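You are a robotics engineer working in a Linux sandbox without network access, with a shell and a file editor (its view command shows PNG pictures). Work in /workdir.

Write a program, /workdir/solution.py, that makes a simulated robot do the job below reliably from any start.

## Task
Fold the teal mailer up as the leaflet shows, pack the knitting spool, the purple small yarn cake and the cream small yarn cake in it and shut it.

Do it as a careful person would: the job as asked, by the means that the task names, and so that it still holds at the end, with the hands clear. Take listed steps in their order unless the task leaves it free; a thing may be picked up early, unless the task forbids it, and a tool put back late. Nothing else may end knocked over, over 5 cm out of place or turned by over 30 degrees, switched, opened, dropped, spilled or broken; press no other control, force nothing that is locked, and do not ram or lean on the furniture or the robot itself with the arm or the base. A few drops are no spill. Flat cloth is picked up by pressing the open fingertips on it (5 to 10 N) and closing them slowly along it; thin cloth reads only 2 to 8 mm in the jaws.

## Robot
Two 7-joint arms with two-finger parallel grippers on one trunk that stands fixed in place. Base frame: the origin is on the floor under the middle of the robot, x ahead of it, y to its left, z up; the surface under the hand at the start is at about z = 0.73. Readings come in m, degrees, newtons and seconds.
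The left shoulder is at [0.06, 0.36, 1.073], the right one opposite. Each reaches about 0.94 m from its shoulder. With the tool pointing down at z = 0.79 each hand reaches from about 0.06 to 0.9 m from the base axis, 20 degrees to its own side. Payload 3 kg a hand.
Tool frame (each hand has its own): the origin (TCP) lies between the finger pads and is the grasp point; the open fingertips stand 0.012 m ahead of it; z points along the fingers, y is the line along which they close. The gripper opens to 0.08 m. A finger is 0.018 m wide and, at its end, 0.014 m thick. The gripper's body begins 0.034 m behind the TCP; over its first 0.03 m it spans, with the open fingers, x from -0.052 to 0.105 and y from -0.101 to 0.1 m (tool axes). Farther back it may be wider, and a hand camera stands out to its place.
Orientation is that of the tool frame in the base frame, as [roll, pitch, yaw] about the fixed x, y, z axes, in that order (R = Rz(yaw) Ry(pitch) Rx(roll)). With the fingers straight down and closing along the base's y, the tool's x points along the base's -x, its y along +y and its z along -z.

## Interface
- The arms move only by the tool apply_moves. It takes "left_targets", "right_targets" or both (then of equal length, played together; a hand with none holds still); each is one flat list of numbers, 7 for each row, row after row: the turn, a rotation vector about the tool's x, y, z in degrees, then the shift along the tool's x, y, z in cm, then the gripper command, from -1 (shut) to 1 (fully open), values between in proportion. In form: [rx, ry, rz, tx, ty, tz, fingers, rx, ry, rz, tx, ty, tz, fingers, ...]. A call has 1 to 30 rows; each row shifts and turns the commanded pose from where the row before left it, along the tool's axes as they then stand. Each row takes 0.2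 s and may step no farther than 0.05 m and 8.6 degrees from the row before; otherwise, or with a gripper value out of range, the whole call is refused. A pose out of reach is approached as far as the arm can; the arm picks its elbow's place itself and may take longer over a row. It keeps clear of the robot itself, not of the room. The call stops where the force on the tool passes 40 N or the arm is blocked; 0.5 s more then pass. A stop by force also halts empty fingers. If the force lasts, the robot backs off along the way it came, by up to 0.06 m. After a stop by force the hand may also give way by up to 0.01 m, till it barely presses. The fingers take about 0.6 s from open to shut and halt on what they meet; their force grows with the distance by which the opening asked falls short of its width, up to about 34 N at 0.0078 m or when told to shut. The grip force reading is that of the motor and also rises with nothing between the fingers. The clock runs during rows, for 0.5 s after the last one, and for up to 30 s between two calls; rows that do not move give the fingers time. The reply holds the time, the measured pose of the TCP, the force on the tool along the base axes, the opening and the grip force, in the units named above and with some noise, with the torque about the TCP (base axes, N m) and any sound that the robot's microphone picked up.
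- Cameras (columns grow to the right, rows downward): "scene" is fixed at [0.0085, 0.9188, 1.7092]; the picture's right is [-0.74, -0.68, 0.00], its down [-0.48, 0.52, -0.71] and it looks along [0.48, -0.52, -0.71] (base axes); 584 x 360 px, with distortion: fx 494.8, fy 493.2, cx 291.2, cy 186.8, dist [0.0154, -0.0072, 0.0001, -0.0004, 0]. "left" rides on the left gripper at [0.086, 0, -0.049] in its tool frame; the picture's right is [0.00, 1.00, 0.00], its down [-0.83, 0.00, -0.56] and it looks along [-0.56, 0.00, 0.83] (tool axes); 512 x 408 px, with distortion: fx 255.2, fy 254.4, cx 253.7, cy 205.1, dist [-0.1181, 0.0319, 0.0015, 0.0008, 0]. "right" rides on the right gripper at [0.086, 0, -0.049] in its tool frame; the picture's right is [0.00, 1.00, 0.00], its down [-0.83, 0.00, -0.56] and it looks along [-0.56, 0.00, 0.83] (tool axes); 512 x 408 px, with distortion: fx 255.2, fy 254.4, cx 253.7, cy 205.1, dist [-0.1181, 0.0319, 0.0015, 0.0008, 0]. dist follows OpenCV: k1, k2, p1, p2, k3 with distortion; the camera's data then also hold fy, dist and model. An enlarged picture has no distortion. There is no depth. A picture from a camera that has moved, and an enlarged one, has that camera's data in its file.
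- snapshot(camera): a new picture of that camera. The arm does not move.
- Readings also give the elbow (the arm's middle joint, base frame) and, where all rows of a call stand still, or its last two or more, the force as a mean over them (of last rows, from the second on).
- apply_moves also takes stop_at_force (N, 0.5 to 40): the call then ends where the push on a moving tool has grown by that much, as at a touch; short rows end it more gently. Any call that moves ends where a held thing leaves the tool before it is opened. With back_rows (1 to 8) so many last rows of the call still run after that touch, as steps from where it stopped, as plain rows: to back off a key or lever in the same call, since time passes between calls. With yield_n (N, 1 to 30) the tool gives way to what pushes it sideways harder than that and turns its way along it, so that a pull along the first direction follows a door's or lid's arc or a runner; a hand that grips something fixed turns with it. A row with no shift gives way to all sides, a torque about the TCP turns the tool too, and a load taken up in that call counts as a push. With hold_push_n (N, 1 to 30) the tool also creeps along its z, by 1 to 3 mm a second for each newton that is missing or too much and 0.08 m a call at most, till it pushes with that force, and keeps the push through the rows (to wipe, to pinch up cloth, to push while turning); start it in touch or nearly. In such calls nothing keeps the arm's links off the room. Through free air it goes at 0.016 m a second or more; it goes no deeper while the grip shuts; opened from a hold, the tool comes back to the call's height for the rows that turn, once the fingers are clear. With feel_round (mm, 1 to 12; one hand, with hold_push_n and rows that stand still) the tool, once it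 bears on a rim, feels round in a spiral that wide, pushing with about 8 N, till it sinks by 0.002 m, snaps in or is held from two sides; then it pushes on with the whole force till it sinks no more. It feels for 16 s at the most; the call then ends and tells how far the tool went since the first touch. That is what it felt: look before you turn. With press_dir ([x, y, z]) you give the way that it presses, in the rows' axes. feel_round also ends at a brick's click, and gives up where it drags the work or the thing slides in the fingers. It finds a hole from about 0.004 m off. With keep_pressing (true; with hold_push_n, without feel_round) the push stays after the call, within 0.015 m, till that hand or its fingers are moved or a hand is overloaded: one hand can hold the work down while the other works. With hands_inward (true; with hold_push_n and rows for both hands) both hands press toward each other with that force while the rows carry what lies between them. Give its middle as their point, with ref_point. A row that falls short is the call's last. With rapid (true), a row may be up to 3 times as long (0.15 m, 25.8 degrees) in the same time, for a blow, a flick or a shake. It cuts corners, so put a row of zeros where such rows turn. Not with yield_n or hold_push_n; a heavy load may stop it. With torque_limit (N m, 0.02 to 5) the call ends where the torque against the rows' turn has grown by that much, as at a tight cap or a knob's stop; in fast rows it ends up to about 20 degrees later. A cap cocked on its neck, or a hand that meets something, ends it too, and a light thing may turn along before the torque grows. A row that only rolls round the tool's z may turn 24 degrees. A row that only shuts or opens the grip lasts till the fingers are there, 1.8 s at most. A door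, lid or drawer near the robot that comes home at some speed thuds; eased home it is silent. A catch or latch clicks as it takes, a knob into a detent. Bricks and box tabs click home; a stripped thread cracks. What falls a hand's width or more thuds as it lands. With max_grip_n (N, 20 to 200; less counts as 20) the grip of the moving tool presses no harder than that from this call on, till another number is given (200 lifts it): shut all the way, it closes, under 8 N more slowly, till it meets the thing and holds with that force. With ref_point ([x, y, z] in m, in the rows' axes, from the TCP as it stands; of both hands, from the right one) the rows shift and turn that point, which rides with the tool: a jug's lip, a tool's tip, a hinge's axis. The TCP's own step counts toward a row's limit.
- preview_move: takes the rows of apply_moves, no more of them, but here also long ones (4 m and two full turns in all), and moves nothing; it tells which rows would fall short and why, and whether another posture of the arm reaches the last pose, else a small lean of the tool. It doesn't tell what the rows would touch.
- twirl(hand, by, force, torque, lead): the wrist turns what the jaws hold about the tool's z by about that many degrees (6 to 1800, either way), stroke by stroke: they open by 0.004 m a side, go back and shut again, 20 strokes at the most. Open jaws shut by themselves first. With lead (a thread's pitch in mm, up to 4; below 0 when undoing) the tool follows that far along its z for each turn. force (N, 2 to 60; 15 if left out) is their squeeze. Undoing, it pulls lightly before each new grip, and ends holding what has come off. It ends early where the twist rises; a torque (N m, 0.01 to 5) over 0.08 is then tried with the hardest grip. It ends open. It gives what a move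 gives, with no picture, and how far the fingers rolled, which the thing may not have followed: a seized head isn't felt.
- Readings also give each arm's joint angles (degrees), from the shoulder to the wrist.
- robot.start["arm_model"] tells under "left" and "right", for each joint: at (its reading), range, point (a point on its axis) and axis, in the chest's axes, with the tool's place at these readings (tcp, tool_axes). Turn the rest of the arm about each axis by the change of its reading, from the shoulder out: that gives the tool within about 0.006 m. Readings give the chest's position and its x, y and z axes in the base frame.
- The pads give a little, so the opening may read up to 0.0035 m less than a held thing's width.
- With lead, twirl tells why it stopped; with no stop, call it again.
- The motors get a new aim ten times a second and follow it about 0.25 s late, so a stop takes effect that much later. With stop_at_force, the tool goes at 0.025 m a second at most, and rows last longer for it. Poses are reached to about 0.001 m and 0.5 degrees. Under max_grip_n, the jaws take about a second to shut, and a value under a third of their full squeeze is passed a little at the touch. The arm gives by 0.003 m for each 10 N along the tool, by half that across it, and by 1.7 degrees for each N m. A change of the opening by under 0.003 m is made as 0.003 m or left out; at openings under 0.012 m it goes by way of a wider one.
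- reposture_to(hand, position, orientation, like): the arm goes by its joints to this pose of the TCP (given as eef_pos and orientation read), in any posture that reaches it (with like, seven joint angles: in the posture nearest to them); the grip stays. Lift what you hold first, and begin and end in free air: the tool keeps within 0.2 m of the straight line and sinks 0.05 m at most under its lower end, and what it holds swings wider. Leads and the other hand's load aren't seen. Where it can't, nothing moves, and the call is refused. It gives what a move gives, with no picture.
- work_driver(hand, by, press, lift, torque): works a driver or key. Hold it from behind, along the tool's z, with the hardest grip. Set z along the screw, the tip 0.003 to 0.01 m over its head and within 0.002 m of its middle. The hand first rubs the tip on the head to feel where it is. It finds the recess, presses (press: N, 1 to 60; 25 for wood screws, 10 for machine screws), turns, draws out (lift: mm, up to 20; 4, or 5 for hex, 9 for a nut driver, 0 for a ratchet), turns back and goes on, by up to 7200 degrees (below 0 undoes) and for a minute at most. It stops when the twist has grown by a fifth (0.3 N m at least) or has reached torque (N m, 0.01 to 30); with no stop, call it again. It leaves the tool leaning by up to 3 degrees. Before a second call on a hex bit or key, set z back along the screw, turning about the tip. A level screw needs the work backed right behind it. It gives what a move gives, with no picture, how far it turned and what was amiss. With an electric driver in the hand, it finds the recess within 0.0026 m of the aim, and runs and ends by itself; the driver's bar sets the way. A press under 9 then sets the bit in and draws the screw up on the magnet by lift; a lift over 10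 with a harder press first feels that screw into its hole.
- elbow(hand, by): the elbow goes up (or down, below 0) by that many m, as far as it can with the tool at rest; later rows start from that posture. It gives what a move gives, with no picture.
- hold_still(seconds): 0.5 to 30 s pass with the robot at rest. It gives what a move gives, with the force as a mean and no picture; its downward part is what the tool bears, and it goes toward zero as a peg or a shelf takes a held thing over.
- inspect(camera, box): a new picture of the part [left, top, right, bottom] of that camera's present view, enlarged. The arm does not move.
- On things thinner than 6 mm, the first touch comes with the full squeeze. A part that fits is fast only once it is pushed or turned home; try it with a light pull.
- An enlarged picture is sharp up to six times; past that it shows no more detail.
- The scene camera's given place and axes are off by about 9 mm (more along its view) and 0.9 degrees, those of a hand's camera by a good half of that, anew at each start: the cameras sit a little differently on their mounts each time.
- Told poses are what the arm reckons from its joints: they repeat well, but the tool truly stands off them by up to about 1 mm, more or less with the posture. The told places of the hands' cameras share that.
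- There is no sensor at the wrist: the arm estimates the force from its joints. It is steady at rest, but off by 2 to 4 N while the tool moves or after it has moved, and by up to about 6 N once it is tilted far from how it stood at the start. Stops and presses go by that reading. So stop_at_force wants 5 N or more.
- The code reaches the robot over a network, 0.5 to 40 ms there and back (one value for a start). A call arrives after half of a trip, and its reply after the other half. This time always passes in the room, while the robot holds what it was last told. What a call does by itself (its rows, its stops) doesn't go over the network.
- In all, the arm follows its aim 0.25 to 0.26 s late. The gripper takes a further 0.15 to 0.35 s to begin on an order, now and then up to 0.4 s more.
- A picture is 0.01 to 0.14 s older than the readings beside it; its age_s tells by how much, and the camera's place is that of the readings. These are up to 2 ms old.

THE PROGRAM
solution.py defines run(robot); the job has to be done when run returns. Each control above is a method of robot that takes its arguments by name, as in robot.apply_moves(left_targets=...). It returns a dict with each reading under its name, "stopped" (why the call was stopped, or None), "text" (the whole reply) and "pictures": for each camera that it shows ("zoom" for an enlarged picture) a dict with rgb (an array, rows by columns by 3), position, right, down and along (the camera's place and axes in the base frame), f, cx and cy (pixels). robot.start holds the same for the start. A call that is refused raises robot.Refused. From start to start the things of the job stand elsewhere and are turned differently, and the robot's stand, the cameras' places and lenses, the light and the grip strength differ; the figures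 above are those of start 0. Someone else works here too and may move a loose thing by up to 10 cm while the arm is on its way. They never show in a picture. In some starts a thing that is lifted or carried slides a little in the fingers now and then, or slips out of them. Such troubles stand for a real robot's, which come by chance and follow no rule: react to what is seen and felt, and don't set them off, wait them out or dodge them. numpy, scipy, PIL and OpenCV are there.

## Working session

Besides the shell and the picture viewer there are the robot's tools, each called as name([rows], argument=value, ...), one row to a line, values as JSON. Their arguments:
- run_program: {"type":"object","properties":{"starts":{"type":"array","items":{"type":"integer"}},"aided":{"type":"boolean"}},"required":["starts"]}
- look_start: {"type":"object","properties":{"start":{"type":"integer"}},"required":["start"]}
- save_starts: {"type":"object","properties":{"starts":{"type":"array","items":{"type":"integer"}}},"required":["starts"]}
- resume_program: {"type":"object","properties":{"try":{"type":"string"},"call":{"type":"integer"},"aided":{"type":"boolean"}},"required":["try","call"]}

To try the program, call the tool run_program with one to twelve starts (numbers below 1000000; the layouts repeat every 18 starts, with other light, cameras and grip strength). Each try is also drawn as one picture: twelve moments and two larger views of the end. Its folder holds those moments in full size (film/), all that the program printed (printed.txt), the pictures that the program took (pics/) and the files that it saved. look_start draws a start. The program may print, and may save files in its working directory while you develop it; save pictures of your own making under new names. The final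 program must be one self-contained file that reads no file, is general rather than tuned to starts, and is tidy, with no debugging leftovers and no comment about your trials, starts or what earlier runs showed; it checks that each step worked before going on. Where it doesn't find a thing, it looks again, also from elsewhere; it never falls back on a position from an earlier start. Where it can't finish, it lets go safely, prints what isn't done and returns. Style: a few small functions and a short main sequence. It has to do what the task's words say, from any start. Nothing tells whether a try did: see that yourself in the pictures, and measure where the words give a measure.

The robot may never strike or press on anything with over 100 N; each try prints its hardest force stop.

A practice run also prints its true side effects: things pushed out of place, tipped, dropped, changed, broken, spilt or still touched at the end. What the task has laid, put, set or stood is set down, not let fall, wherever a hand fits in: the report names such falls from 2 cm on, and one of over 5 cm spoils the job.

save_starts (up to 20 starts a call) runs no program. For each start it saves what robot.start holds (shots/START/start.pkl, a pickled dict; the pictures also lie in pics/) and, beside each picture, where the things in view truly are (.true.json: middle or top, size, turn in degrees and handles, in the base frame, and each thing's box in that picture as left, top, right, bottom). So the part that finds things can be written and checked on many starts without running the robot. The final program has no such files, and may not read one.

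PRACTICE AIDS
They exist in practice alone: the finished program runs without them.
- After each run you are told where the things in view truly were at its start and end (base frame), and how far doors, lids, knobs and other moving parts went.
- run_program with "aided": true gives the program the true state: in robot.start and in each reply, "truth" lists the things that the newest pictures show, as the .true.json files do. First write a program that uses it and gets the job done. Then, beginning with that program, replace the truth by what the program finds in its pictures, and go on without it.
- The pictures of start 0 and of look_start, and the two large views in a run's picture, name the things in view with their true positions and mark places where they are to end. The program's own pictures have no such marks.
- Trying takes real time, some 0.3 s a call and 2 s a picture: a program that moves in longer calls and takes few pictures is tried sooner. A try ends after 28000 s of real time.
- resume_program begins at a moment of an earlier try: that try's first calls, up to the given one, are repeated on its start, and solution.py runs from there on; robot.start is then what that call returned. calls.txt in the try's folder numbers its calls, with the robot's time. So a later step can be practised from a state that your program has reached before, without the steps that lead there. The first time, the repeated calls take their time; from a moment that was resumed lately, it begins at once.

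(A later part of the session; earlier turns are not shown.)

```bash
cd /workdir && ls && ls dev dev/src && wc -l dev/src/* && cat dev/src/a_core.py
```

```text
__pycache__
dev
pics
runs
shots
solution.py
start0
v
dev:
aid.py
calls.py
core.py
dry.py
dry2.py
e1.py
e10.py
e2.py
e3.py
e4.py
e5.py
e6.py
e7.py
e8.py
e9.py
e9b.py
ed.py
edges.pkl
extra.py
extra_probe.py
f1.py
f2.py
fdata.py
geo.py
kin.py
kin2.py
layouts.py
lib0.py
log.py
mk.py
mk.sh
near.py
ops.py
ops_043.py
over.py
probe_head.py
r1.py
r2.py
rect.py
relook.py
rename.py
see.py
sim.py
src
src_058
src_061
src_067
t0.py
t1.py
t2.py
t3.py
tap.py
v1.py
v2.py
v3.py
v4.py
v5.py

dev/src:
a_core.py
b_see.py
c_ops.py
  213 dev/src/a_core.py
  216 dev/src/b_see.py
  612 dev/src/c_ops.py
 1041 total
"""Fold the teal mailer, pack the spool and the two yarn cakes in it, and shut it.

Lengths are in mm and angles in degrees. The hand cameras follow the mailer by fitting a hinged model
of its panels to its teal silhouette; every step is checked that way and repeated where it fell short.
Card springs back, so each crease is bent well past the angle that it is to keep.
"""
import re
from contextlib import suppress

import cv2
import numpy as np
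from scipy.optimize import least_squares
from scipy.spatial.transform import Rotation as Rot

HANDS = ('left', 'right')
TABLE = 730.0   # height of the table top
TIP = 12.4      # the fingertips, ahead of the TCP
FINGER = 14.0   # thickness of a fingertip
SKIN = 1.3      # half the thickness of the card
PLACE = ('x', 'y', 'yaw')


class Trouble(Exception):
    pass


# ---------------------------------------------------------------- the arms

def rot(axis, degrees):
    return Rot.from_euler(axis, degrees, degrees=True).as_matrix()


def cs(degrees):
    return np.array([np.cos(np.radians(degrees)), np.sin(np.radians(degrees))])


def bearing(vector):
    return np.degrees(np.arctan2(vector[1], vector[0]))


def attitude(camera, lean=0.0, toward=0.0):
    """Fingers down, the camera on the side `camera`, the wrist leaning toward the side `toward`."""
    swing = Rot.from_rotvec(np.append(cs(toward + 90), 0) * lean, degrees=True).as_matrix()
    return swing @ rot('z', camera) @ np.diag([1.0, -1.0, -1.0])


def split(hand, R):
    """An attitude as lean vector and heading, the heading within the wrist's range."""
    axis = np.cross([0, 0, -1], R[:, 2])
    swing = axis / max(np.linalg.norm(axis), 1e-12) * bearing((-R[2, 2], np.linalg.norm(axis)))
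    heading = bearing(Rot.from_rotvec(-swing, degrees=True).apply(R[:, 0]))
    low = -60 if hand == 'left' else 60
    return np.append(swing[:2], (heading - low) % 360 + low)


def rows_between(a, b, n):
    """The n rows of apply_moves that lead from a to b, each given as position, split attitude and opening."""
    way = np.linspace(a, b, n + 1)
    R = Rot.from_rotvec(way[:, 3:6] * [1, 1, 0], degrees=True) * Rot.from_matrix([attitude(h) for h in way[:, 5]])
    return np.column_stack([(R[:-1].inv() * R[1:]).as_rotvec(degrees=True),
                            R[:-1].inv().apply(np.diff(way[:, :3], axis=0)) / 10,
                            np.clip(way[1:, 6] / 40 - 1, -1, 1)])


class Rig:
    """Both arms. A way point is (TCP position, attitude, opening)."""

    def __init__(self, robot):
        self.robot, self.reply = robot, robot.start
        self.aim = {h: (*self.pose(h), 80) for h in HANDS}
        self.mounts = {h: np.zeros(6) for h in HANDS}
        self.holder, self.clicks = None, 0

    def pose(self, hand):
        return 1000 * np.array(self.reply[hand + '_eef_pos']), rot('xyz', self.reply[hand + '_orientation'])

    def width(self, hand):
        return 1000 * self.reply[hand + '_gripper_width']

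    def load(self, hand):
        return self.reply[hand + '_ft_force'][2]

    def view(self, hand):
        return View(self.robot.snapshot(camera=hand)['pictures'][hand], self.mounts[hand])

    def call(self, control, **arguments):
        try:
            self.reply = getattr(self.robot, control)(**arguments)
        except self.robot.Refused as why:
            raise Trouble(why)
        self.clicks += sum(line.count('click') for line in re.findall('^heard.*', self.reply['text'], re.M))

    def wait(self, seconds):
        self.call('hold_still', seconds=seconds)

    def go(self, **ways):
        """Move through free air and end on the exact poses: rows are relative, so their errors add up."""
        self.move(**ways)
        for hand in ways:
            p, R, _ = self.aim[hand]
            self.call('reposture_to', hand=hand, position=(p / 1000).tolist(), like=list(self.reply[hand + '_joint angles']),
                      orientation=Rot.from_matrix(R).as_euler('xyz', degrees=True).tolist())

    def plan(self, ways, step, turn):
        """For each hand the way points cut into rows, and for each row the leg that it is on."""
        points = {h: [np.r_[p, split(h, R), w] for p, R, w in [self.aim[h]] + way] for h, way in ways.items()}
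        rows, legs = {h: [] for h in ways}, []
        for leg, ends in enumerate(zip(*(zip(p, p[1:]) for p in points.values()))):
            fine = np.vstack([rows_between(a, b, 8) for a, b in ends])
            turns, shifts = np.linalg.norm(fine[:, :6].reshape(-1, 2, 3), axis=2).max(0) * [8, 80]
            n = max(1, int(np.ceil(max(turns / turn, shifts / step) - 1e-6)))
            legs += [leg] * n
            for h, (a, b) in zip(ways, ends):
                rows[h].extend(rows_between(a, b, n))
        return rows, legs

    def move(self, step=45.0, turn=8.0, loose=0, **ways):
        """Go through the way points; `loose` times the move goes on after card has slid off a finger."""
        options = {k: ways.pop(k) for k in list(ways) if k not in HANDS}
        ways = {h: w if isinstance(w, list) else [w] for h, w in ways.items()}
        ways = {h: w + w[-1:] * (max(map(len, ways.values())) - len(w)) for h, w in ways.items()}
        rows, legs = self.plan(ways, step, turn)
        for k in range(0, len(legs), 30):
            targets = {h + '_targets': np.ravel(r[k:k + 30]).tolist() for h, r in rows.items()}
            self.call('apply_moves', **targets, **options)
            why = self.reply['stopped'] or ''.join(re.findall('.*out of reach.*', self.reply['text']))
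            if why:
                row = re.search(r'row (\d+)', why)
                row = min(k + int(row[1]) - 1 if row else k, len(legs) - 1)
                for h in HANDS:
                    if h in ways or h in why:
                        self.aim[h] = (*self.pose(h), 40 * (rows[h][row][6] + 1) if h in ways else self.aim[h][2])
                if loose and 'left the tool' in why:
                    return self.move(step, turn, loose - 1, **{h: w[legs[row]:] for h, w in ways.items()}, **options)
                raise Trouble(why)
        self.aim.update({h: w[-1] for h, w in ways.items()})

    def lift(self, hand, height, **options):
        p, R, w = self.aim[hand]
        self.move(**{hand: (p + [0, 0, height], R, w)}, **options)

    def jaws(self, hand, width, rows=4):
        self.move(loose=3, **{hand: [(*self.aim[hand][:2], width)] * rows})

    def press(self, hand, newtons, unloaded):
        """Go down or up till the hand bears on what is under it with that force."""
        missing = 2.0
        for _ in range(5):
            self.lift(hand, -np.clip(missing / 3.5, -4, 4), step=3, loose=3)
            missing = newtons - (self.load(hand) - unloaded)
            if abs(missing) < 2.5:
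                break


# ---------------------------------------------------------------- the mailer

def blank():
    """The mailer's panels: the panel that each hangs on, a point of its crease, the way it points, its outline."""
    def both(half):
        return half + [(-u, v) for u, v in half[::-1]]
    panels = {'base': (None, (0, 0), 0, both([(93.4, -56.5), (93.4, 56.5)])),
              'front': ('base', (0, -56.5), -90, both([(4, -100.5), (12, -111), (90.5, -111), (90.5, -56.5)])),
              'back': ('base', (0, 56.5), 90, both([(90.5, 56.5), (90.5, 111.5)])),
              'lid': ('back', (0, 111.5), 90, both([(82, 111.5), (82, 221.2)])),
              'tuck': ('lid', (0, 221.2), 90, both([(76.8, 221.2), (76.8, 252), (71.5, 264), (58, 270)]))}
    ear = [(90, 59.5), (139, 59.5), (142, 62.5), (142, 93.5), (117, 107.3), (90, 109)]
    wing = [(81.9, 113), (99, 121.5), (114, 137.5), (127.6, 160), (127.6, 199), (81.9, 215)]
    for s in (1, -1):
        for name, parent, crease, outline in (
                ('front ear', 'front', 90, [(u, -v) for u, v in ear]),
                ('back ear', 'back', 90, ear),
                ('outer', 'base', 93.4, [(93.4, -58), (148.3, -58), (148.3, 58), (93.4, 58)]),
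                ('ridge', ('outer', s), 148.3, [(148.3, -53), (155, -53), (155, 53), (148.3, 53)]),
                ('inner', ('ridge', s), 155, [(155, -53), (208, -50.2), (208, 50.2), (155, 53)]),
                ('wing', 'lid', 81.9, wing)):
            panels[name, s] = (parent, (s * crease, 0), 90 - 90 * s, [(s * u, v) for u, v in outline])
    return panels


PANELS = blank()


class Mailer(dict):
    """The mailer's x, y and yaw and each panel's fold angle.

    In its own frame u points to its right (side s = 1; left is s = -1), v toward the lid and z up."""

    def changed(self, figures):
        return Mailer({**self, **dict(figures)})

    def world(self, point):
        return rot('z', self['yaw']) @ point + [self['x'], self['y'], TABLE]

    def local(self, point):
        return (point - self.world([0, 0, 0])) @ rot('z', self['yaw'])

    def at(self, point, R, width, tool=(0, 0, TIP)):
        """The way point that puts the tool's point `tool` at `point`."""
        R = rot('z', self['yaw']) @ R
        return self.world(point) - R @ tool, R, width

    def frames(self):
        """Each panel's place in the base frame, as a matrix on its points (u, v, w, 1)."""
        frames = {}
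        for name, (parent, crease, out, _) in PANELS.items():
            T = np.eye(4)
            if parent:
                T[:3, :3] = cv2.Rodrigues(np.append(cs(out - 90), 0) * np.radians(self[name]))[0]
                T[:3, 3] = (np.eye(3) - T[:3, :3]) @ [*crease, 0]
            else:
                T[:3] = np.column_stack([rot('z', self['yaw']), [self['x'], self['y'], TABLE + SKIN]])
            frames[name] = frames[parent] @ T if parent else T
        return frames
```

```bash
cd /workdir && cat dev/src/b_see.py
```

```text
# ---------------------------------------------------------------- seeing

def sample(image, pixels):
    return cv2.remap(image, *np.moveaxis(np.float32(pixels), -1, 0), cv2.INTER_LINEAR)


def spots(frames, rows):
    """The places of points that are given as rows (panel number, u, v, w, 1, ...)."""
    return np.einsum('nij,nj->ni', np.array(list(frames.values()))[np.int32(rows[:, 0]), :3], rows[:, 1:5])


class View:
    """A hand camera's picture, straightened, white-balanced and black where the open fingers are."""

    def __init__(self, picture, mount):
        self.K = np.array([[picture['f'], 0, picture['cx']], [0, picture['fy'], picture['cy']], [0, 0, 1]])
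        self.told = 1000 * np.array(picture['position']), np.column_stack([picture[k] for k in ('right', 'down', 'along')])
        self.remount(mount)
        rgb = cv2.undistort(np.float32(picture['rgb']), self.K, np.float64(picture['dist']))
        down, right = np.indices(rgb.shape[:2]) - self.K[1::-1, 2, None, None]
        self.clear = np.float32((down < 60) | (np.abs(right) < 78))
        grey = rgb[(rgb.min(2) > 0.68 * rgb.max(2)) & (rgb.max(2) > 40) & (rgb.max(2) < 245)]
        self.rgb = rgb * np.median(grey[:, 1:2] / grey, axis=0) * self.clear[..., None]
        r, g, b = cv2.split(cv2.GaussianBlur(self.rgb, (0, 0), 0.8))
        self.teal = np.float32((r < 0.62 * g - 1) & (b > 0.6 * g) & (b < 1.6 * g))
        self.green = self.rgb[..., 1] - self.rgb[..., 0]
        detail = np.abs(cv2.GaussianBlur(rgb[..., 1], (0, 0), 0.6) - cv2.GaussianBlur(rgb[..., 1], (0, 0), 1.4))
        self.rough = cv2.medianBlur(np.uint8(np.clip(10 * detail / np.median(detail), 0, 255)), 7) / np.float32(10)

    def remount(self, mount):
        """Shift and turn the camera from its told place."""
        place, axes = self.told
        self.place, self.axes = place + axes @ mount[:3], axes @ cv2.Rodrigues(np.radians(mount[3:]))[0]

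    def pixels(self, points):
        seen = (points - self.place) @ self.axes @ self.K.T
        return seen[..., :2] / np.maximum(seen[..., 2:], 10)

    def point(self, pixel, height):
        ray = self.axes @ np.linalg.solve(self.K, [*pixel, 1])
        return self.place + ray * (TABLE + height - self.place[2]) / ray[2]

    def above(self, corner, size, height):
        """Red, green, blue and roughness on a level plane: a row for each mm of x and a column for each mm of y."""
        x, y = np.mgrid[:size[0], :size[1]]
        pixels = self.pixels(np.dstack([x + corner[0], y + corner[1], 0 * x + TABLE + height]))
        return sample(np.dstack([self.rgb, self.rough]), pixels)

    def faces(self, frames):
        """For each panel the corners (u, v, w, 1) of the face that is turned to the camera, and their pixels."""
        for name, T in frames.items():
            face = np.array([(u, v, SKIN * np.sign(T[:3, 2] @ (self.place - T[:3, 3])), 1) for u, v in PANELS[name][3]])
            yield face, self.pixels(face @ T[:3].T)

    def silhouette(self, frames):
        mask = np.zeros(self.teal.shape, np.uint8)
        for _, corners in self.faces(frames):
            cv2.fillPoly(mask, [np.int32(16 * corners)], 1, shift=4)
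        return cv2.morphologyEx(mask, cv2.MORPH_CLOSE, np.ones((3, 3), np.uint8))

    def cover(self, frames):
        """How many more teal pixels than others the mailer would cover."""
        covered = self.silhouette(frames) > 0
        return 2 * self.teal[covered].sum() - self.clear[covered].sum()

    def rim(self, frames, window):
        """Points of the silhouette's edge with their normals, the nearest teal edges along those, and how far off."""
        rows = []
        for i, ((face, corners), T) in enumerate(zip(self.faces(frames), frames.values())):
            sight = T[:3] @ face.mean(0) - self.place
            if abs(sight @ T[:3, 2]) < 0.15 * np.linalg.norm(sight):   # seen edge-on, it shows its brown cut
                continue
            sense = np.sign(cv2.contourArea(np.float32(corners), True))
            for a, b, side in zip(face, np.roll(face, -1, 0), np.roll(corners, -1, 0) - corners):
                length = np.linalg.norm(side)
                for p in np.linspace(a, b, int(min(length, 400) / 4) + 2)[1:-1]:
                    rows.append([i, *p, *(sense * side[::-1] * [1, -1] / length)])
        rows = np.reshape(rows, (-1, 7))
        at, normal = self.pixels(spots(frames, rows)), rows[:, 5:]

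        def along(image, t):
            return sample(image, at[:, None] + t[..., None] * normal[:, None])
        keep = along(self.clear * (1 - self.silhouette(frames)), np.array([2.0, 4.0])).min(1) > 0.9
        t = np.arange(-window - 2.5, window + 3)
        keep &= along(self.clear, t).min(1) > 0.9
        teal = along(self.teal, t) > 0.5
        edge = teal[:, :-3] & teal[:, 1:-2] & ~teal[:, 2:-1] & ~teal[:, 3:]
        near = (t[1:-2] + 0.5)[np.argmin(np.abs(t[1:-2] + 0.5) + 99 * ~edge, 1)]
        green = along(self.green, near[:, None] + np.arange(-3, 2.1, 0.5))
        share = np.clip((green - green[:, -1:]) / np.maximum(green[:, :1] - green[:, -1:], 1), 0, 1)
        off = np.where(edge.any(1), near - 3.25 + 0.5 * share.sum(1), np.nan)
        return rows[keep], (at + off[:, None] * normal)[keep], off[keep]


def cover(views, box):
    frames = box.frames()
    return sum(view.cover(frames) for view in views)


def search(views, box, free):
    """Step the free figures till the model covers the teal in the views best."""
    best = cover(views, box)
    for step in (32, 16, 8, 4, 2):
        for _ in range(8):
            before = best
            for name in free:
                for sign in (1, -1) if name in PLACE else (1, -1, -2, -3):
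                    trial = box.changed({name: box[name] + sign * step * (0.5 if name == 'yaw' else 1)})
                    score = cover(views, trial) if name in PLACE or -25 < trial[name] < 115 else best
                    if score > best + 25:
                        box, best = trial, score
            if best == before:
                break
    return box


def refine(views, box, free, cameras=()):
    """Fit the model to the teal edges; `cameras` lists the views of each camera whose mount is fitted too.

    Gives the model, the share of its edge that matches, and the mounts."""
    start = np.r_[[box[name] for name in free], np.zeros(6 * len(cameras))]
    doubt = np.r_[np.full(len(free), 6.0), [5, 5, 5, 0.5, 0.5, 0.5] * len(cameras)]

    def frames_at(x):
        for group, mount in zip(cameras, x[len(free):].reshape(-1, 6)):
            for view in group:
                view.remount(mount)
        return box.changed(zip(free, x)).frames()

    def misfit(x):
        frames = frames_at(x)
        return np.concatenate([(x - start) / doubt] + [
            ((view.pixels(spots(frames, rows)) - edge) * rows[:, 5:]).sum(1)[np.isfinite(off)]
            for view, (rows, edge, off) in zip(views, rims)])
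    x = start
    for window in (10, 6, 3, 2):
        rims = [view.rim(frames_at(x), window) for view in views]
        x = least_squares(misfit, x, loss='cauchy', f_scale=window / 4, max_nfev=8).x
    x[3:len(free)] = np.clip(x[3:len(free)], -30, 125)
    off = np.concatenate([view.rim(frames_at(x), 2)[2] for view in views])
    return box.changed(zip(free, x)), np.sum(np.abs(off) < 1.5) / max(len(off), 100), x[len(free):].reshape(-1, 6)


def locate(views, box):
    """The model moved to the largest patch of teal, in the turn that suits it best."""
    count, _, stats, middles = cv2.connectedComponentsWithStats(np.uint8(views[0].teal))
    if count < 2:
        return box
    middle = views[0].point(middles[1 + np.argmax(stats[1:, 4])], 3)[:2]
    tries = [box.changed(zip(PLACE, (*middle - 50 * cs(yaw + 90), yaw))) for yaw in range(-240, 120, 15)]
    tries = sorted(tries, key=lambda b: cover(views, b))[-4:]
    return max((search(views, b, PLACE) for b in tries), key=lambda b: cover(views, b))


def fit(views, box, angles):
    """The model that suits the views, and its match; where that is poor, the mailer is sought anew."""
    free = tuple(dict.fromkeys([*PLACE, *angles, 'lid']))
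    best = refine(views, search(views, box, free), free)[:2]
    if best[1] < 0.7:
        best = max(best, refine(views, search(views, locate(views, box), free), free)[:2], key=lambda found: found[1])
    return best


def table_edge(view):
    """The x of the table's near edge: the wooden floor shows before it."""
    r, g, b, _ = cv2.split(view.above((250, -400), (400, 900), 0))
    wood = np.sum(r > 1.25 * b + 5, 1) / (np.sum(r > 0.7 * g + 5, 1) + 200)
    return 250 + np.argmax(np.convolve(wood, [-1] * 10 + [1] * 10, 'same')[:-12])


def disc(diameter):
    kernel = cv2.getStructuringElement(cv2.MORPH_ELLIPSE, (diameter, diameter))
    return np.float32(kernel) / kernel.sum()


def solid(mask, gaps, bands):
    """The mask with gaps up to that width closed, and without bands up to that width."""
    mask = cv2.morphologyEx(np.uint8(mask), cv2.MORPH_CLOSE, np.uint8(disc(gaps) > 0))
    return cv2.morphologyEx(mask, cv2.MORPH_OPEN, np.uint8(disc(bands) > 0))


def find_cake(yarn):
    """The middle of the round patch of yarn, or None."""
    fill, around = (cv2.filter2D(np.float32(yarn), -1, disc(d), borderType=cv2.BORDER_CONSTANT) for d in (57, 81))
    best = np.unravel_index(np.argmax(cv2.GaussianBlur(fill - around, (0, 0), 2)), fill.shape)
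    return (np.array(best), None) if fill[best] > 0.4 else None


def find_purple(image):
    r, g, b, _ = cv2.split(cv2.GaussianBlur(image, (0, 0), 1.5))
    return find_cake((b > 1.35 * g + 2) & (r > g))


def find_cream(image):
    """Cream yarn has much the colour of the table, but is rough."""
    r, g, b, rough = cv2.split(cv2.GaussianBlur(image, (0, 0), 1.5))
    pale = (r > 0.8 * g) & (r < 1.25 * g) & (b > 0.62 * r) & (b < 1.05 * g) & (g > 12)
    return find_cake(solid(pale & (rough > 1.4), 11, 35))


def find_spool(image):
    """The spool's middle and the way that its pegs point, or None."""
    r, g, b, _ = cv2.split(cv2.GaussianBlur(image, (0, 0), 1))
    red = solid((r * b > 1.3 * g * g + 10) & (r > 1.15 * b) & (r > 1.2 * g) | (r > 2.6 * g + 3) & (r > 2 * b), 5, 13)
    for contour in cv2.findContours(red.T.copy(), cv2.RETR_EXTERNAL, cv2.CHAIN_APPROX_NONE)[0]:
        middle, sides, angle = cv2.minAreaRect(contour)
        if 64 < max(sides) < 105 and 27 < min(sides) < 54 and cv2.contourArea(contour) > 0.78 * np.prod(sides):
            def stripes(a):
                patch = middle + np.mgrid[41:53, -13:14].T @ [cs(a), cs(a + 90)]
                return np.abs(np.diff(np.log(sample(image[..., 2], patch[..., ::-1]) + 15), axis=0)).mean()
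            angle += 90 * (sides[1] > sides[0])
            angle = max((angle, angle + 180), key=stripes)
            return middle + 9.5 * cs(angle), angle
    return None
```

```bash
cd /workdir && sed -n 1,330p dev/src/c_ops.py
```

```text
# ---------------------------------------------------------------- looking

def viewpoint(target, heading, lean, distance):
    """The way point from which a hand's camera, on the side `heading`, looks at that x and y of the table."""
    R = attitude(heading, lean, heading + 180)
    return np.append(target[:2], TABLE) - R @ (distance * np.array([-0.56, 0, 0.83]) + [86, 0, -49]), R, 80


def station(box, hand, swing=0, distance=380):
    """A hand's place for looking at the mailer, high up on its own side."""
    heading = 100 + swing if hand == 'left' else 260 - swing
    return viewpoint(box.world([0, 35, 0]), heading, (350 - distance) / 10, distance)


def survey(rig):
    """Find the flat blank and the table's edge, and learn from the blank how the cameras sit on the hands."""
    for target in ((560, 180), (600, 60), (600, 300)):
        rig.mounts = {h: np.zeros(6) for h in HANDS}
        rig.move(left=viewpoint(target, 180, 15, 420), right=viewpoint((600, -250), 180, 15, 380))
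        first = rig.view('left')
        box = locate([first], Mailer.fromkeys([*PANELS, *PLACE], 0.0))
        x, y = np.clip(box.world([0, 50, 0])[:2], (500, 100), (620, 220))
        views = {h: [] for h in HANDS}
        for swing, lean, back, apart in ((0, 12, 0, 135), (160, 12, 60, 135), (80, -3, 0, 0)):
            rig.move(left=viewpoint((x - back, y + apart), 180 - swing, lean, 370),
                     right=viewpoint((x - back, y - apart), 180 + swing, lean, 370))
            for hand in HANDS:
                views[hand].append(rig.view(hand))
        box, match, mounts = refine(views['left'] + views['right'], box, PLACE, views.values())
        if match > 0.85:
            rig.mounts = dict(zip(HANDS, mounts))
            first.remount(rig.mounts['left'])
            return box, table_edge(first)
    raise Trouble('the flat mailer is not found')


def look(rig, box, *angles):
    """Bring the mailer's place and these angles up to date."""
    for swing, least in ((0, 0.66), (25, 0.62), (0, 0.55)):
        rig.go(**{h: station(box, h, swing) for h in HANDS})
        views = [rig.view(h) for h in HANDS]
        seen, match = fit(views, box, angles)
        if match >= least:
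            box.update(seen)
            return views
    raise Trouble('the mailer is not seen in the shape that it should have')


# ---------------------------------------------------------------- holding and sliding

def side_hand(s):
    return 'right' if s > 0 else 'left'


def hold_down(rig, box, hand, spot, R, tool=(0, 0, TIP), newtons=20.0, width=80):
    """Press the fingertips on a panel that lies flat; a leaning hand also shoves it the way that it points."""
    rig.move(**{hand: [box.at([*spot, z], R, width, tool) for z in (110, 16)]})
    rig.move(step=4, **{hand: box.at([*spot, 8], R, width, tool)})
    unloaded, rig.holder = rig.load(hand), hand
    rig.move(step=3, **{hand: box.at([*spot, -1], R, width, tool)})
    rig.press(hand, newtons, unloaded)
    p, R, _ = rig.aim[hand]
    rig.move(step=2, **{hand: (p + R[:, 2] * [9, 9, 0], R, width)})


def let_go(rig, height=90):
    """Take the hand that holds the mailer off it."""
    hand, rig.holder = rig.holder, None
    if hand:
        rig.lift(hand, 3.5, step=2, loose=2)
        if rig.aim[hand][2] < 40:
            rig.jaws(hand, 40)
        rig.lift(hand, 10, step=5, loose=2)
        rig.lift(hand, height)


def pinch(rig, hand, way, thickness):
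    """Grip a standing wall, and press it onto the table."""
    rig.move(**{hand: way[0]})
    rig.move(step=15, **{hand: way[1:]})
    rig.holder = hand
    rig.jaws(hand, 0)
    rig.lift(hand, -4, step=2)
    if abs(rig.width(hand) - thickness) > 1.6:
        raise Trouble('the wall is not between the fingers')


def hold_front(rig, box, s):
    R = attitude(90 - 90 * s, 30, 90 - 90 * s)
    pinch(rig, side_hand(s), [box.at([s * u, v, z], R, 50) for u, v, z in ((66, -90, 130), (56, -60, 75), (56, -56.5, 35))], 3)


def hold_side(rig, box, s):
    R = attitude(-90, 25, -90)
    pinch(rig, side_hand(s), [box.at([s * 90, v, z], R, 28) for v, z in ((-80, 135), (-45, 72), (-36, 46))], 9.5)


def tipped(rig, box, s, angle):
    """The holder's way point that tips side s up about the other side's bottom edge."""
    p, R, width = rig.aim[rig.holder]
    tip, pivot = rot('z', box['yaw']) @ rot('y', -angle * s) @ rot('z', -box['yaw']), box.world([-s * 93.4, 0, 0])
    return pivot + tip @ (p - pivot) + [0, 0, 4], tip @ R, width


def slide(rig, box, goal, step):
    """Move the holding hand so that the mailer goes along to the goal's x, y and yaw."""
    p, R, w = rig.aim[rig.holder]
    spot, R = box.local(p), rot('z', -box['yaw']) @ R
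    places = np.linspace([box[k] for k in PLACE], goal, int(abs(goal[2] - box['yaw']) / 5) + 2)
    rig.move(step=step, **{rig.holder: [box.changed(zip(PLACE, q)).at(spot, R, w, (0, 0, 0)) for q in places]})
    box.update(zip(PLACE, goal))


def bring(rig, box, place):
    """Slide the mailer to that x, y and yaw: while flat under the fingertips, which slip, and later by a wall."""
    gain = 1.0
    for _ in range(12):
        now = np.array([box[k] for k in PLACE])
        if np.all(np.abs(place - now) < (11, 14, 5)):
            return
        way = (place - now) * (1, 1, gain)
        way[2] = np.clip(way[2], -110, 110)
        if box['front'] < 45:
            rig.move(right=station(box, 'right', 0, 450))
            hold_down(rig, box, 'left', (-30, 20), attitude(180), newtons=10)
            slide(rig, box, now + way, 12)
            box.update(zip(PLACE, place))
        else:
            rig.move(left=station(box.changed({'y': max(box['y'], place[1])}), 'left', 0, 450))
            (hold_side if box['outer', 1] > 80 else hold_front)(rig, box, 1)
            rig.lift('right', 3.5, step=2)
            slide(rig, box, now + way, 20)
            rig.lift('right', -3.5, step=2)
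        let_go(rig)
        look(rig, box, 'front')
        if abs(way[2]) > 5:
            gain = 1 / np.clip((box['yaw'] - now[2]) / way[2], 0.25, 1)
    raise Trouble('the mailer does not slide into place')


# ---------------------------------------------------------------- front and back wall

class Flap:
    """A panel that lies flat and turns up about a crease, worked by the outer face of one finger."""

    def __init__(self, box, hand, hinge, out, length, camera, width):
        self.box, self.hand, self.length, self.width = box, hand, length, width
        self.hinge, self.out, self.R = np.array([*hinge, SKIN]), np.append(cs(out), 0), attitude(camera)
        self.tool = (0, -np.sign(self.R[:, 1] @ self.out) * (width / 2 + FINGER), TIP)

    def at(self, ahead, up):
        return self.box.at(self.hinge + ahead * self.out + [0, 0, up], self.R, self.width, self.tool)

    def arc(self, angle, squeeze=0.0, below=0.0):
        """The finger against the panel's edge, its tip `below` that, pushed in by `squeeze`."""
        c, s = cs(angle)
        if angle > 90:
            return self.at((self.length - below) * c + SKIN * s - squeeze, (self.length - below) * s - SKIN * c)
        return self.at((self.length - squeeze) * c + SKIN * s, (self.length - squeeze) * s - SKIN * c - below)


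def prise(rig, flap, angle, squeeze, curl=0.0):
    """Lift a flat panel by the friction of a finger on its edge, so that it stays a little open."""
    hand, length = flap.hand, flap.length
    rig.move(**{hand: [flap.at(length + 8, 110), flap.at(length + 8, 6)]})
    rig.move(step=3, **{hand: flap.at(length + 3, -2.3)})
    rig.move(step=1.5, **{hand: flap.at(length - squeeze, -2.3)})
    steps = np.linspace(0, angle, int(np.radians(angle) * length / 5) + 2)[1:]
    rig.move(step=8, **{hand: [flap.arc(a, squeeze + curl * a / angle) for a in steps]})
    rig.move(step=8, **{hand: [flap.arc(angle - 8, -2), flap.arc(angle - 15, -10), flap.arc(angle / 3, -20)]})


def front_wall(rig, box):
    hold_down(rig, box, 'left', (-30, 35), attitude(-90, 40, 90), (-8, 0, TIP))
    flap, start = Flap(box, 'right', (38, -56.5), -90, 54.5, 0, 80), box['front']
    if start < 22:
        prise(rig, flap, 70, 5.5)
        start = 28
    else:
        rig.move(right=[flap.at(80, 110), flap.at(80, 30)])
    rig.move(right=flap.arc(start, -14, 9))
    rig.move(step=40, right=[flap.arc(a, 1.5, 9) for a in np.linspace(start, 150, 19)])
    rig.wait(6)
    rig.move(step=40, right=[flap.arc(a, -3, 9) for a in range(142, 60, -10)] + [flap.at(45, 45), flap.at(80, 150)])


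def prise_lid(rig, box):
    """The lid is too long to raise the back wall from flat, so its own crease is opened first."""
    flap = Flap(box, 'left', (-10, 111.5), 90, 158.5, 180, 0)
    rig.move(left=flap.at(166, 150))
    hold_down(rig, box, 'right', (15, 82), attitude(60, 32, -120), (-8, 0, TIP), width=45)
    prise(rig, flap, 44, 5.5, 2.5)


def hold_right_side(rig, box):
    hold_down(rig, box, 'right', (180, 0), attitude(0, 15, 0), (3, 0, TIP), newtons=25)


def raise_lid(rig, box):
    """Lift the tuck's edge on one pad, grip it, and swing lid and back wall up, so that a finger fits behind them."""
    def way(angle, reach, width):
        lean = np.interp(angle, [55, 125], [10, -30])
        return box.at([0, *([56.5, SKIN] + reach * cs(angle))], attitude(180, lean, 90), width, (0, width / 2, TIP - 16))
    hold_right_side(rig, box)
    edge = 55 * cs(box['back']) + 158.5 * cs(box['back'] + box['lid'])
    start, reach = bearing(edge), np.linalg.norm(edge)
    rig.move(left=[way(start + 25, reach + 45, 80), way(start + 2, reach + 14, 80)])
    rig.move(step=4, left=way(start, reach - 7, 80))
    rig.move(step=12, loose=2, left=[way(a, reach - 7, np.interp(a, [55, 75], [80, 0])) for a in np.linspace(start, 75, 16)])
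    rig.jaws('left', 0)
    if not 1.5 < rig.width('left') < 4.5:
        raise Trouble('the tuck is not between the fingers')
    rig.move(step=20, left=[way(a, 208, 0) for a in range(80, 121, 5)])
    rig.wait(2)
    rig.move(step=25, left=[way(a, 208, 0) for a in range(115, 64, -5)])
    rig.move(step=15, loose=2, left=[way(65, 208, 0), way(60, 210, 60), way(55, 214, 80), way(58, 275, 80)])


def back_wall(rig, box):
    """Bend the back wall over the base, and meanwhile the lid backward, which keeps it out of the way.

    The left fingertip bears on the lid's root and a little downward, so that the mailer does not slide."""
    def behind(v, z, lean):
        return box.at([15, v, z], attitude(90, lean, 90), 0, (-8, 0, TIP))

    def under(angle, reach=128):
        return box.at([20, *([13, 35] + reach * cs(angle))], attitude(-90, 40, -90), 0, (-7, 0, TIP))
    hold_right_side(rig, box)
    rig.move(left=[behind(*k) for k in ((265, 230, -5), (265, 95, -5), (235, 62, 8), (190, 52, 22), (140, 50, 30))])
    arc = [behind(*([56.5, SKIN] + reach * cs(angle)), 30) for angle, reach in np.linspace((52, 65), (146, 60), 13)]
    rig.move(step=12, left=arc)
    if rig.load('left') < 4:
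        raise Trouble('the back wall is not under the fingers')
    let_go(rig, 80)
    rig.move(right=[box.at([170, -130, 110], attitude(-45, 10, -90), 0), under(168, 200), under(172)])
    rig.move(step=25, right=[under(a) for a in range(164, 103, -10)])
    rig.wait(2)
    rig.move(step=12, left=arc[:3:-1] + [behind(110, 58, 30), behind(190, 60, 20)])
    rig.move(right=box.at([150, -150, 200], attitude(-90), 80), left=behind(230, 240, -5))


# ---------------------------------------------------------------- ears and side walls

def ears(rig, box, s):
    """Bend both ears of side s into the box, the back one with a finger's outer face."""
    def back(a, gap=0.0, z=30.0, r=38.0):
        heading, (u, v) = 90 - s * (90 + min(a, 90)), [90, 56.5] + r * cs(-a) + (SKIN + gap) * cs(90 - a)
        return box.at([s * u, v, z], attitude(heading, 30, heading), 80, (-7 * np.clip(a / 10 - 9, 0, 1), s * 54, TIP))

    def front(a, gap=0.0, z=28.0, r=38.0):
        u, v = [90, -56.5] + r * cs(a) + (SKIN + gap + np.abs(cs(a)) @ [8.6, 7]) * cs(a - 90)
        return box.at([s * u, v, z], attitude(-90), 80, (0, s * 47, TIP))
    hand = side_hand(s)
    hold_front(rig, box, -s)
    for name, way, entry in (('back ear', back, [back(0, 15, 150, 90), back(0, 15, 32, 70), back(0, 15)]),
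                             ('front ear', front, [front(0, 20, 80), front(0, 20)])):
        if box[name, s] < 65:
            rig.move(**{hand: entry})
            rig.move(step=15, **{hand: [way(a) for a in np.linspace(0, 150, 15)]})
            rig.wait(2)
            rig.move(step=15, **{hand: [way(a) for a in range(140, 89, -10)] + [way(90, 25), way(90, 25, 75)]})


def raise_side(rig, box, s):
    """The holder tips side s off the table, so that a finger gets under its edge and swings it up."""
    hand, holder = side_hand(s), rig.holder
    flap, held = Flap(box, hand, (s * 93.4, 0), 90 - 90 * s, 114.3, -90, 40), rig.aim[holder]
    rig.move(**{hand: flap.at(130, 90), holder: tipped(rig, box, s, 4)})
    rig.move(**{hand: flap.at(124, 5)})
    rig.move(step=3, **{hand: [flap.at(118, 3), flap.at(110, 3)]})
    rig.move(step=2, turn=1, **{hand: flap.arc(10, 5, 17), holder: held})
    rig.move(step=15, **{hand: [flap.arc(a, np.interp(a, [10, 60], [5, 8]), 15) for a in range(15, 96, 5)]})


def roll_over(rig, box, s):
    """The inboard fingertip turns the inner wall down, while the other finger backs the outer wall."""
    def way(bend, reach, lean, backing):
        slope = 91 + bend
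        clear = 0.3 + FINGER * max(0, cs(slope + lean)[1])
        u, z = [92.4, 56.2] + 6.7 * cs(91 + bend / 2) + reach * cs(slope) + clear * cs(slope - 90)
        width = 40 if bend <= 90 else (94.7 + backing - u) / cs(lean)[0]
        return box.at([s * u, 0, z], attitude(-90, lean, 90 - 90 * s), width, (0, s * width / 2, TIP))
    keys = [(15, 38, 0, 0), (45, 34, 8, 0), (70, 28, 16, 0), (90, 24, 22, 8), (110, 24, 22, 2), (130, 31, 17, 0), (148, 42, 6, 0)]
    hand = side_hand(s)
    if box['outer', s] > 25:   # it has sprung back part way, or stands without its tabs being home
        keys = keys[4:] if box['outer', s] < 80 else keys[6:]
        wide = [box.at([s * u, 0, z], attitude(-90, 22, 90 - 90 * s), 80, (0, -s * 40, TIP)) for u, z in ((150, 130), (140, 36), (97, 41))]
        rig.move(**{hand: wide[0]})
        rig.move(step=8, loose=3, **{hand: wide[1:] + [way(*keys[0])]})
    for first, last in zip(keys, keys[1:]):
        rig.move(step=8, loose=3, **{hand: [way(*k) for k in np.linspace(first, last, 5)]})


def latch(rig, box, s, home):
    """Squeeze the doubled wall, then press its ridge with the palm, till `home` clicks have been heard.

    Shut jaws would lock the layers, so under the palm the inboard finger alone keeps the tabs over their slots."""
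    def go(*way, step=3):
        rig.move(step=step, turn=2, loose=3, **{hand: [box.at([s * u, 0, z], attitude(-90), width) for u, z, width in way]})
    hand = side_hand(s)
    go((83.5, 18, 22), step=2)
    for u in (105, 106, 104, 107, 103):
        go((88, 19.5, 14))
        unloaded = np.clip(rig.load(hand), -3, 3)
        rig.jaws(hand, 0, 8)
        go((90, 19, 13), (90, 19, 13), (u, 18, 26), (u, 18, 26), (u, 10, 26))
        rig.press(hand, 26, unloaded)
        go((u - 2, 17, 26))
        if rig.clicks >= home:
            break
    go((92, 20, 30))
    go((92, 100, 30), step=45)
    if rig.clicks < home:
        raise Trouble('the tabs have not clicked home')


def side_wall(rig, box, s, home):
    hold_front(rig, box, -s)
    if box['outer', s] < 25:
        raise_side(rig, box, s)
    roll_over(rig, box, s)
    box.update({('outer', s): 52, ('ridge', s): 45, ('inner', s): 62})   # how it springs back unless it latches
    latch(rig, box, s, home)
    box.update({'front': 89.5, 'back': 89, ('front ear', s): 89.5, ('back ear', s): 89.5, ('ridge', s): 90, ('inner', s): 90})


# ---------------------------------------------------------------- packing
```

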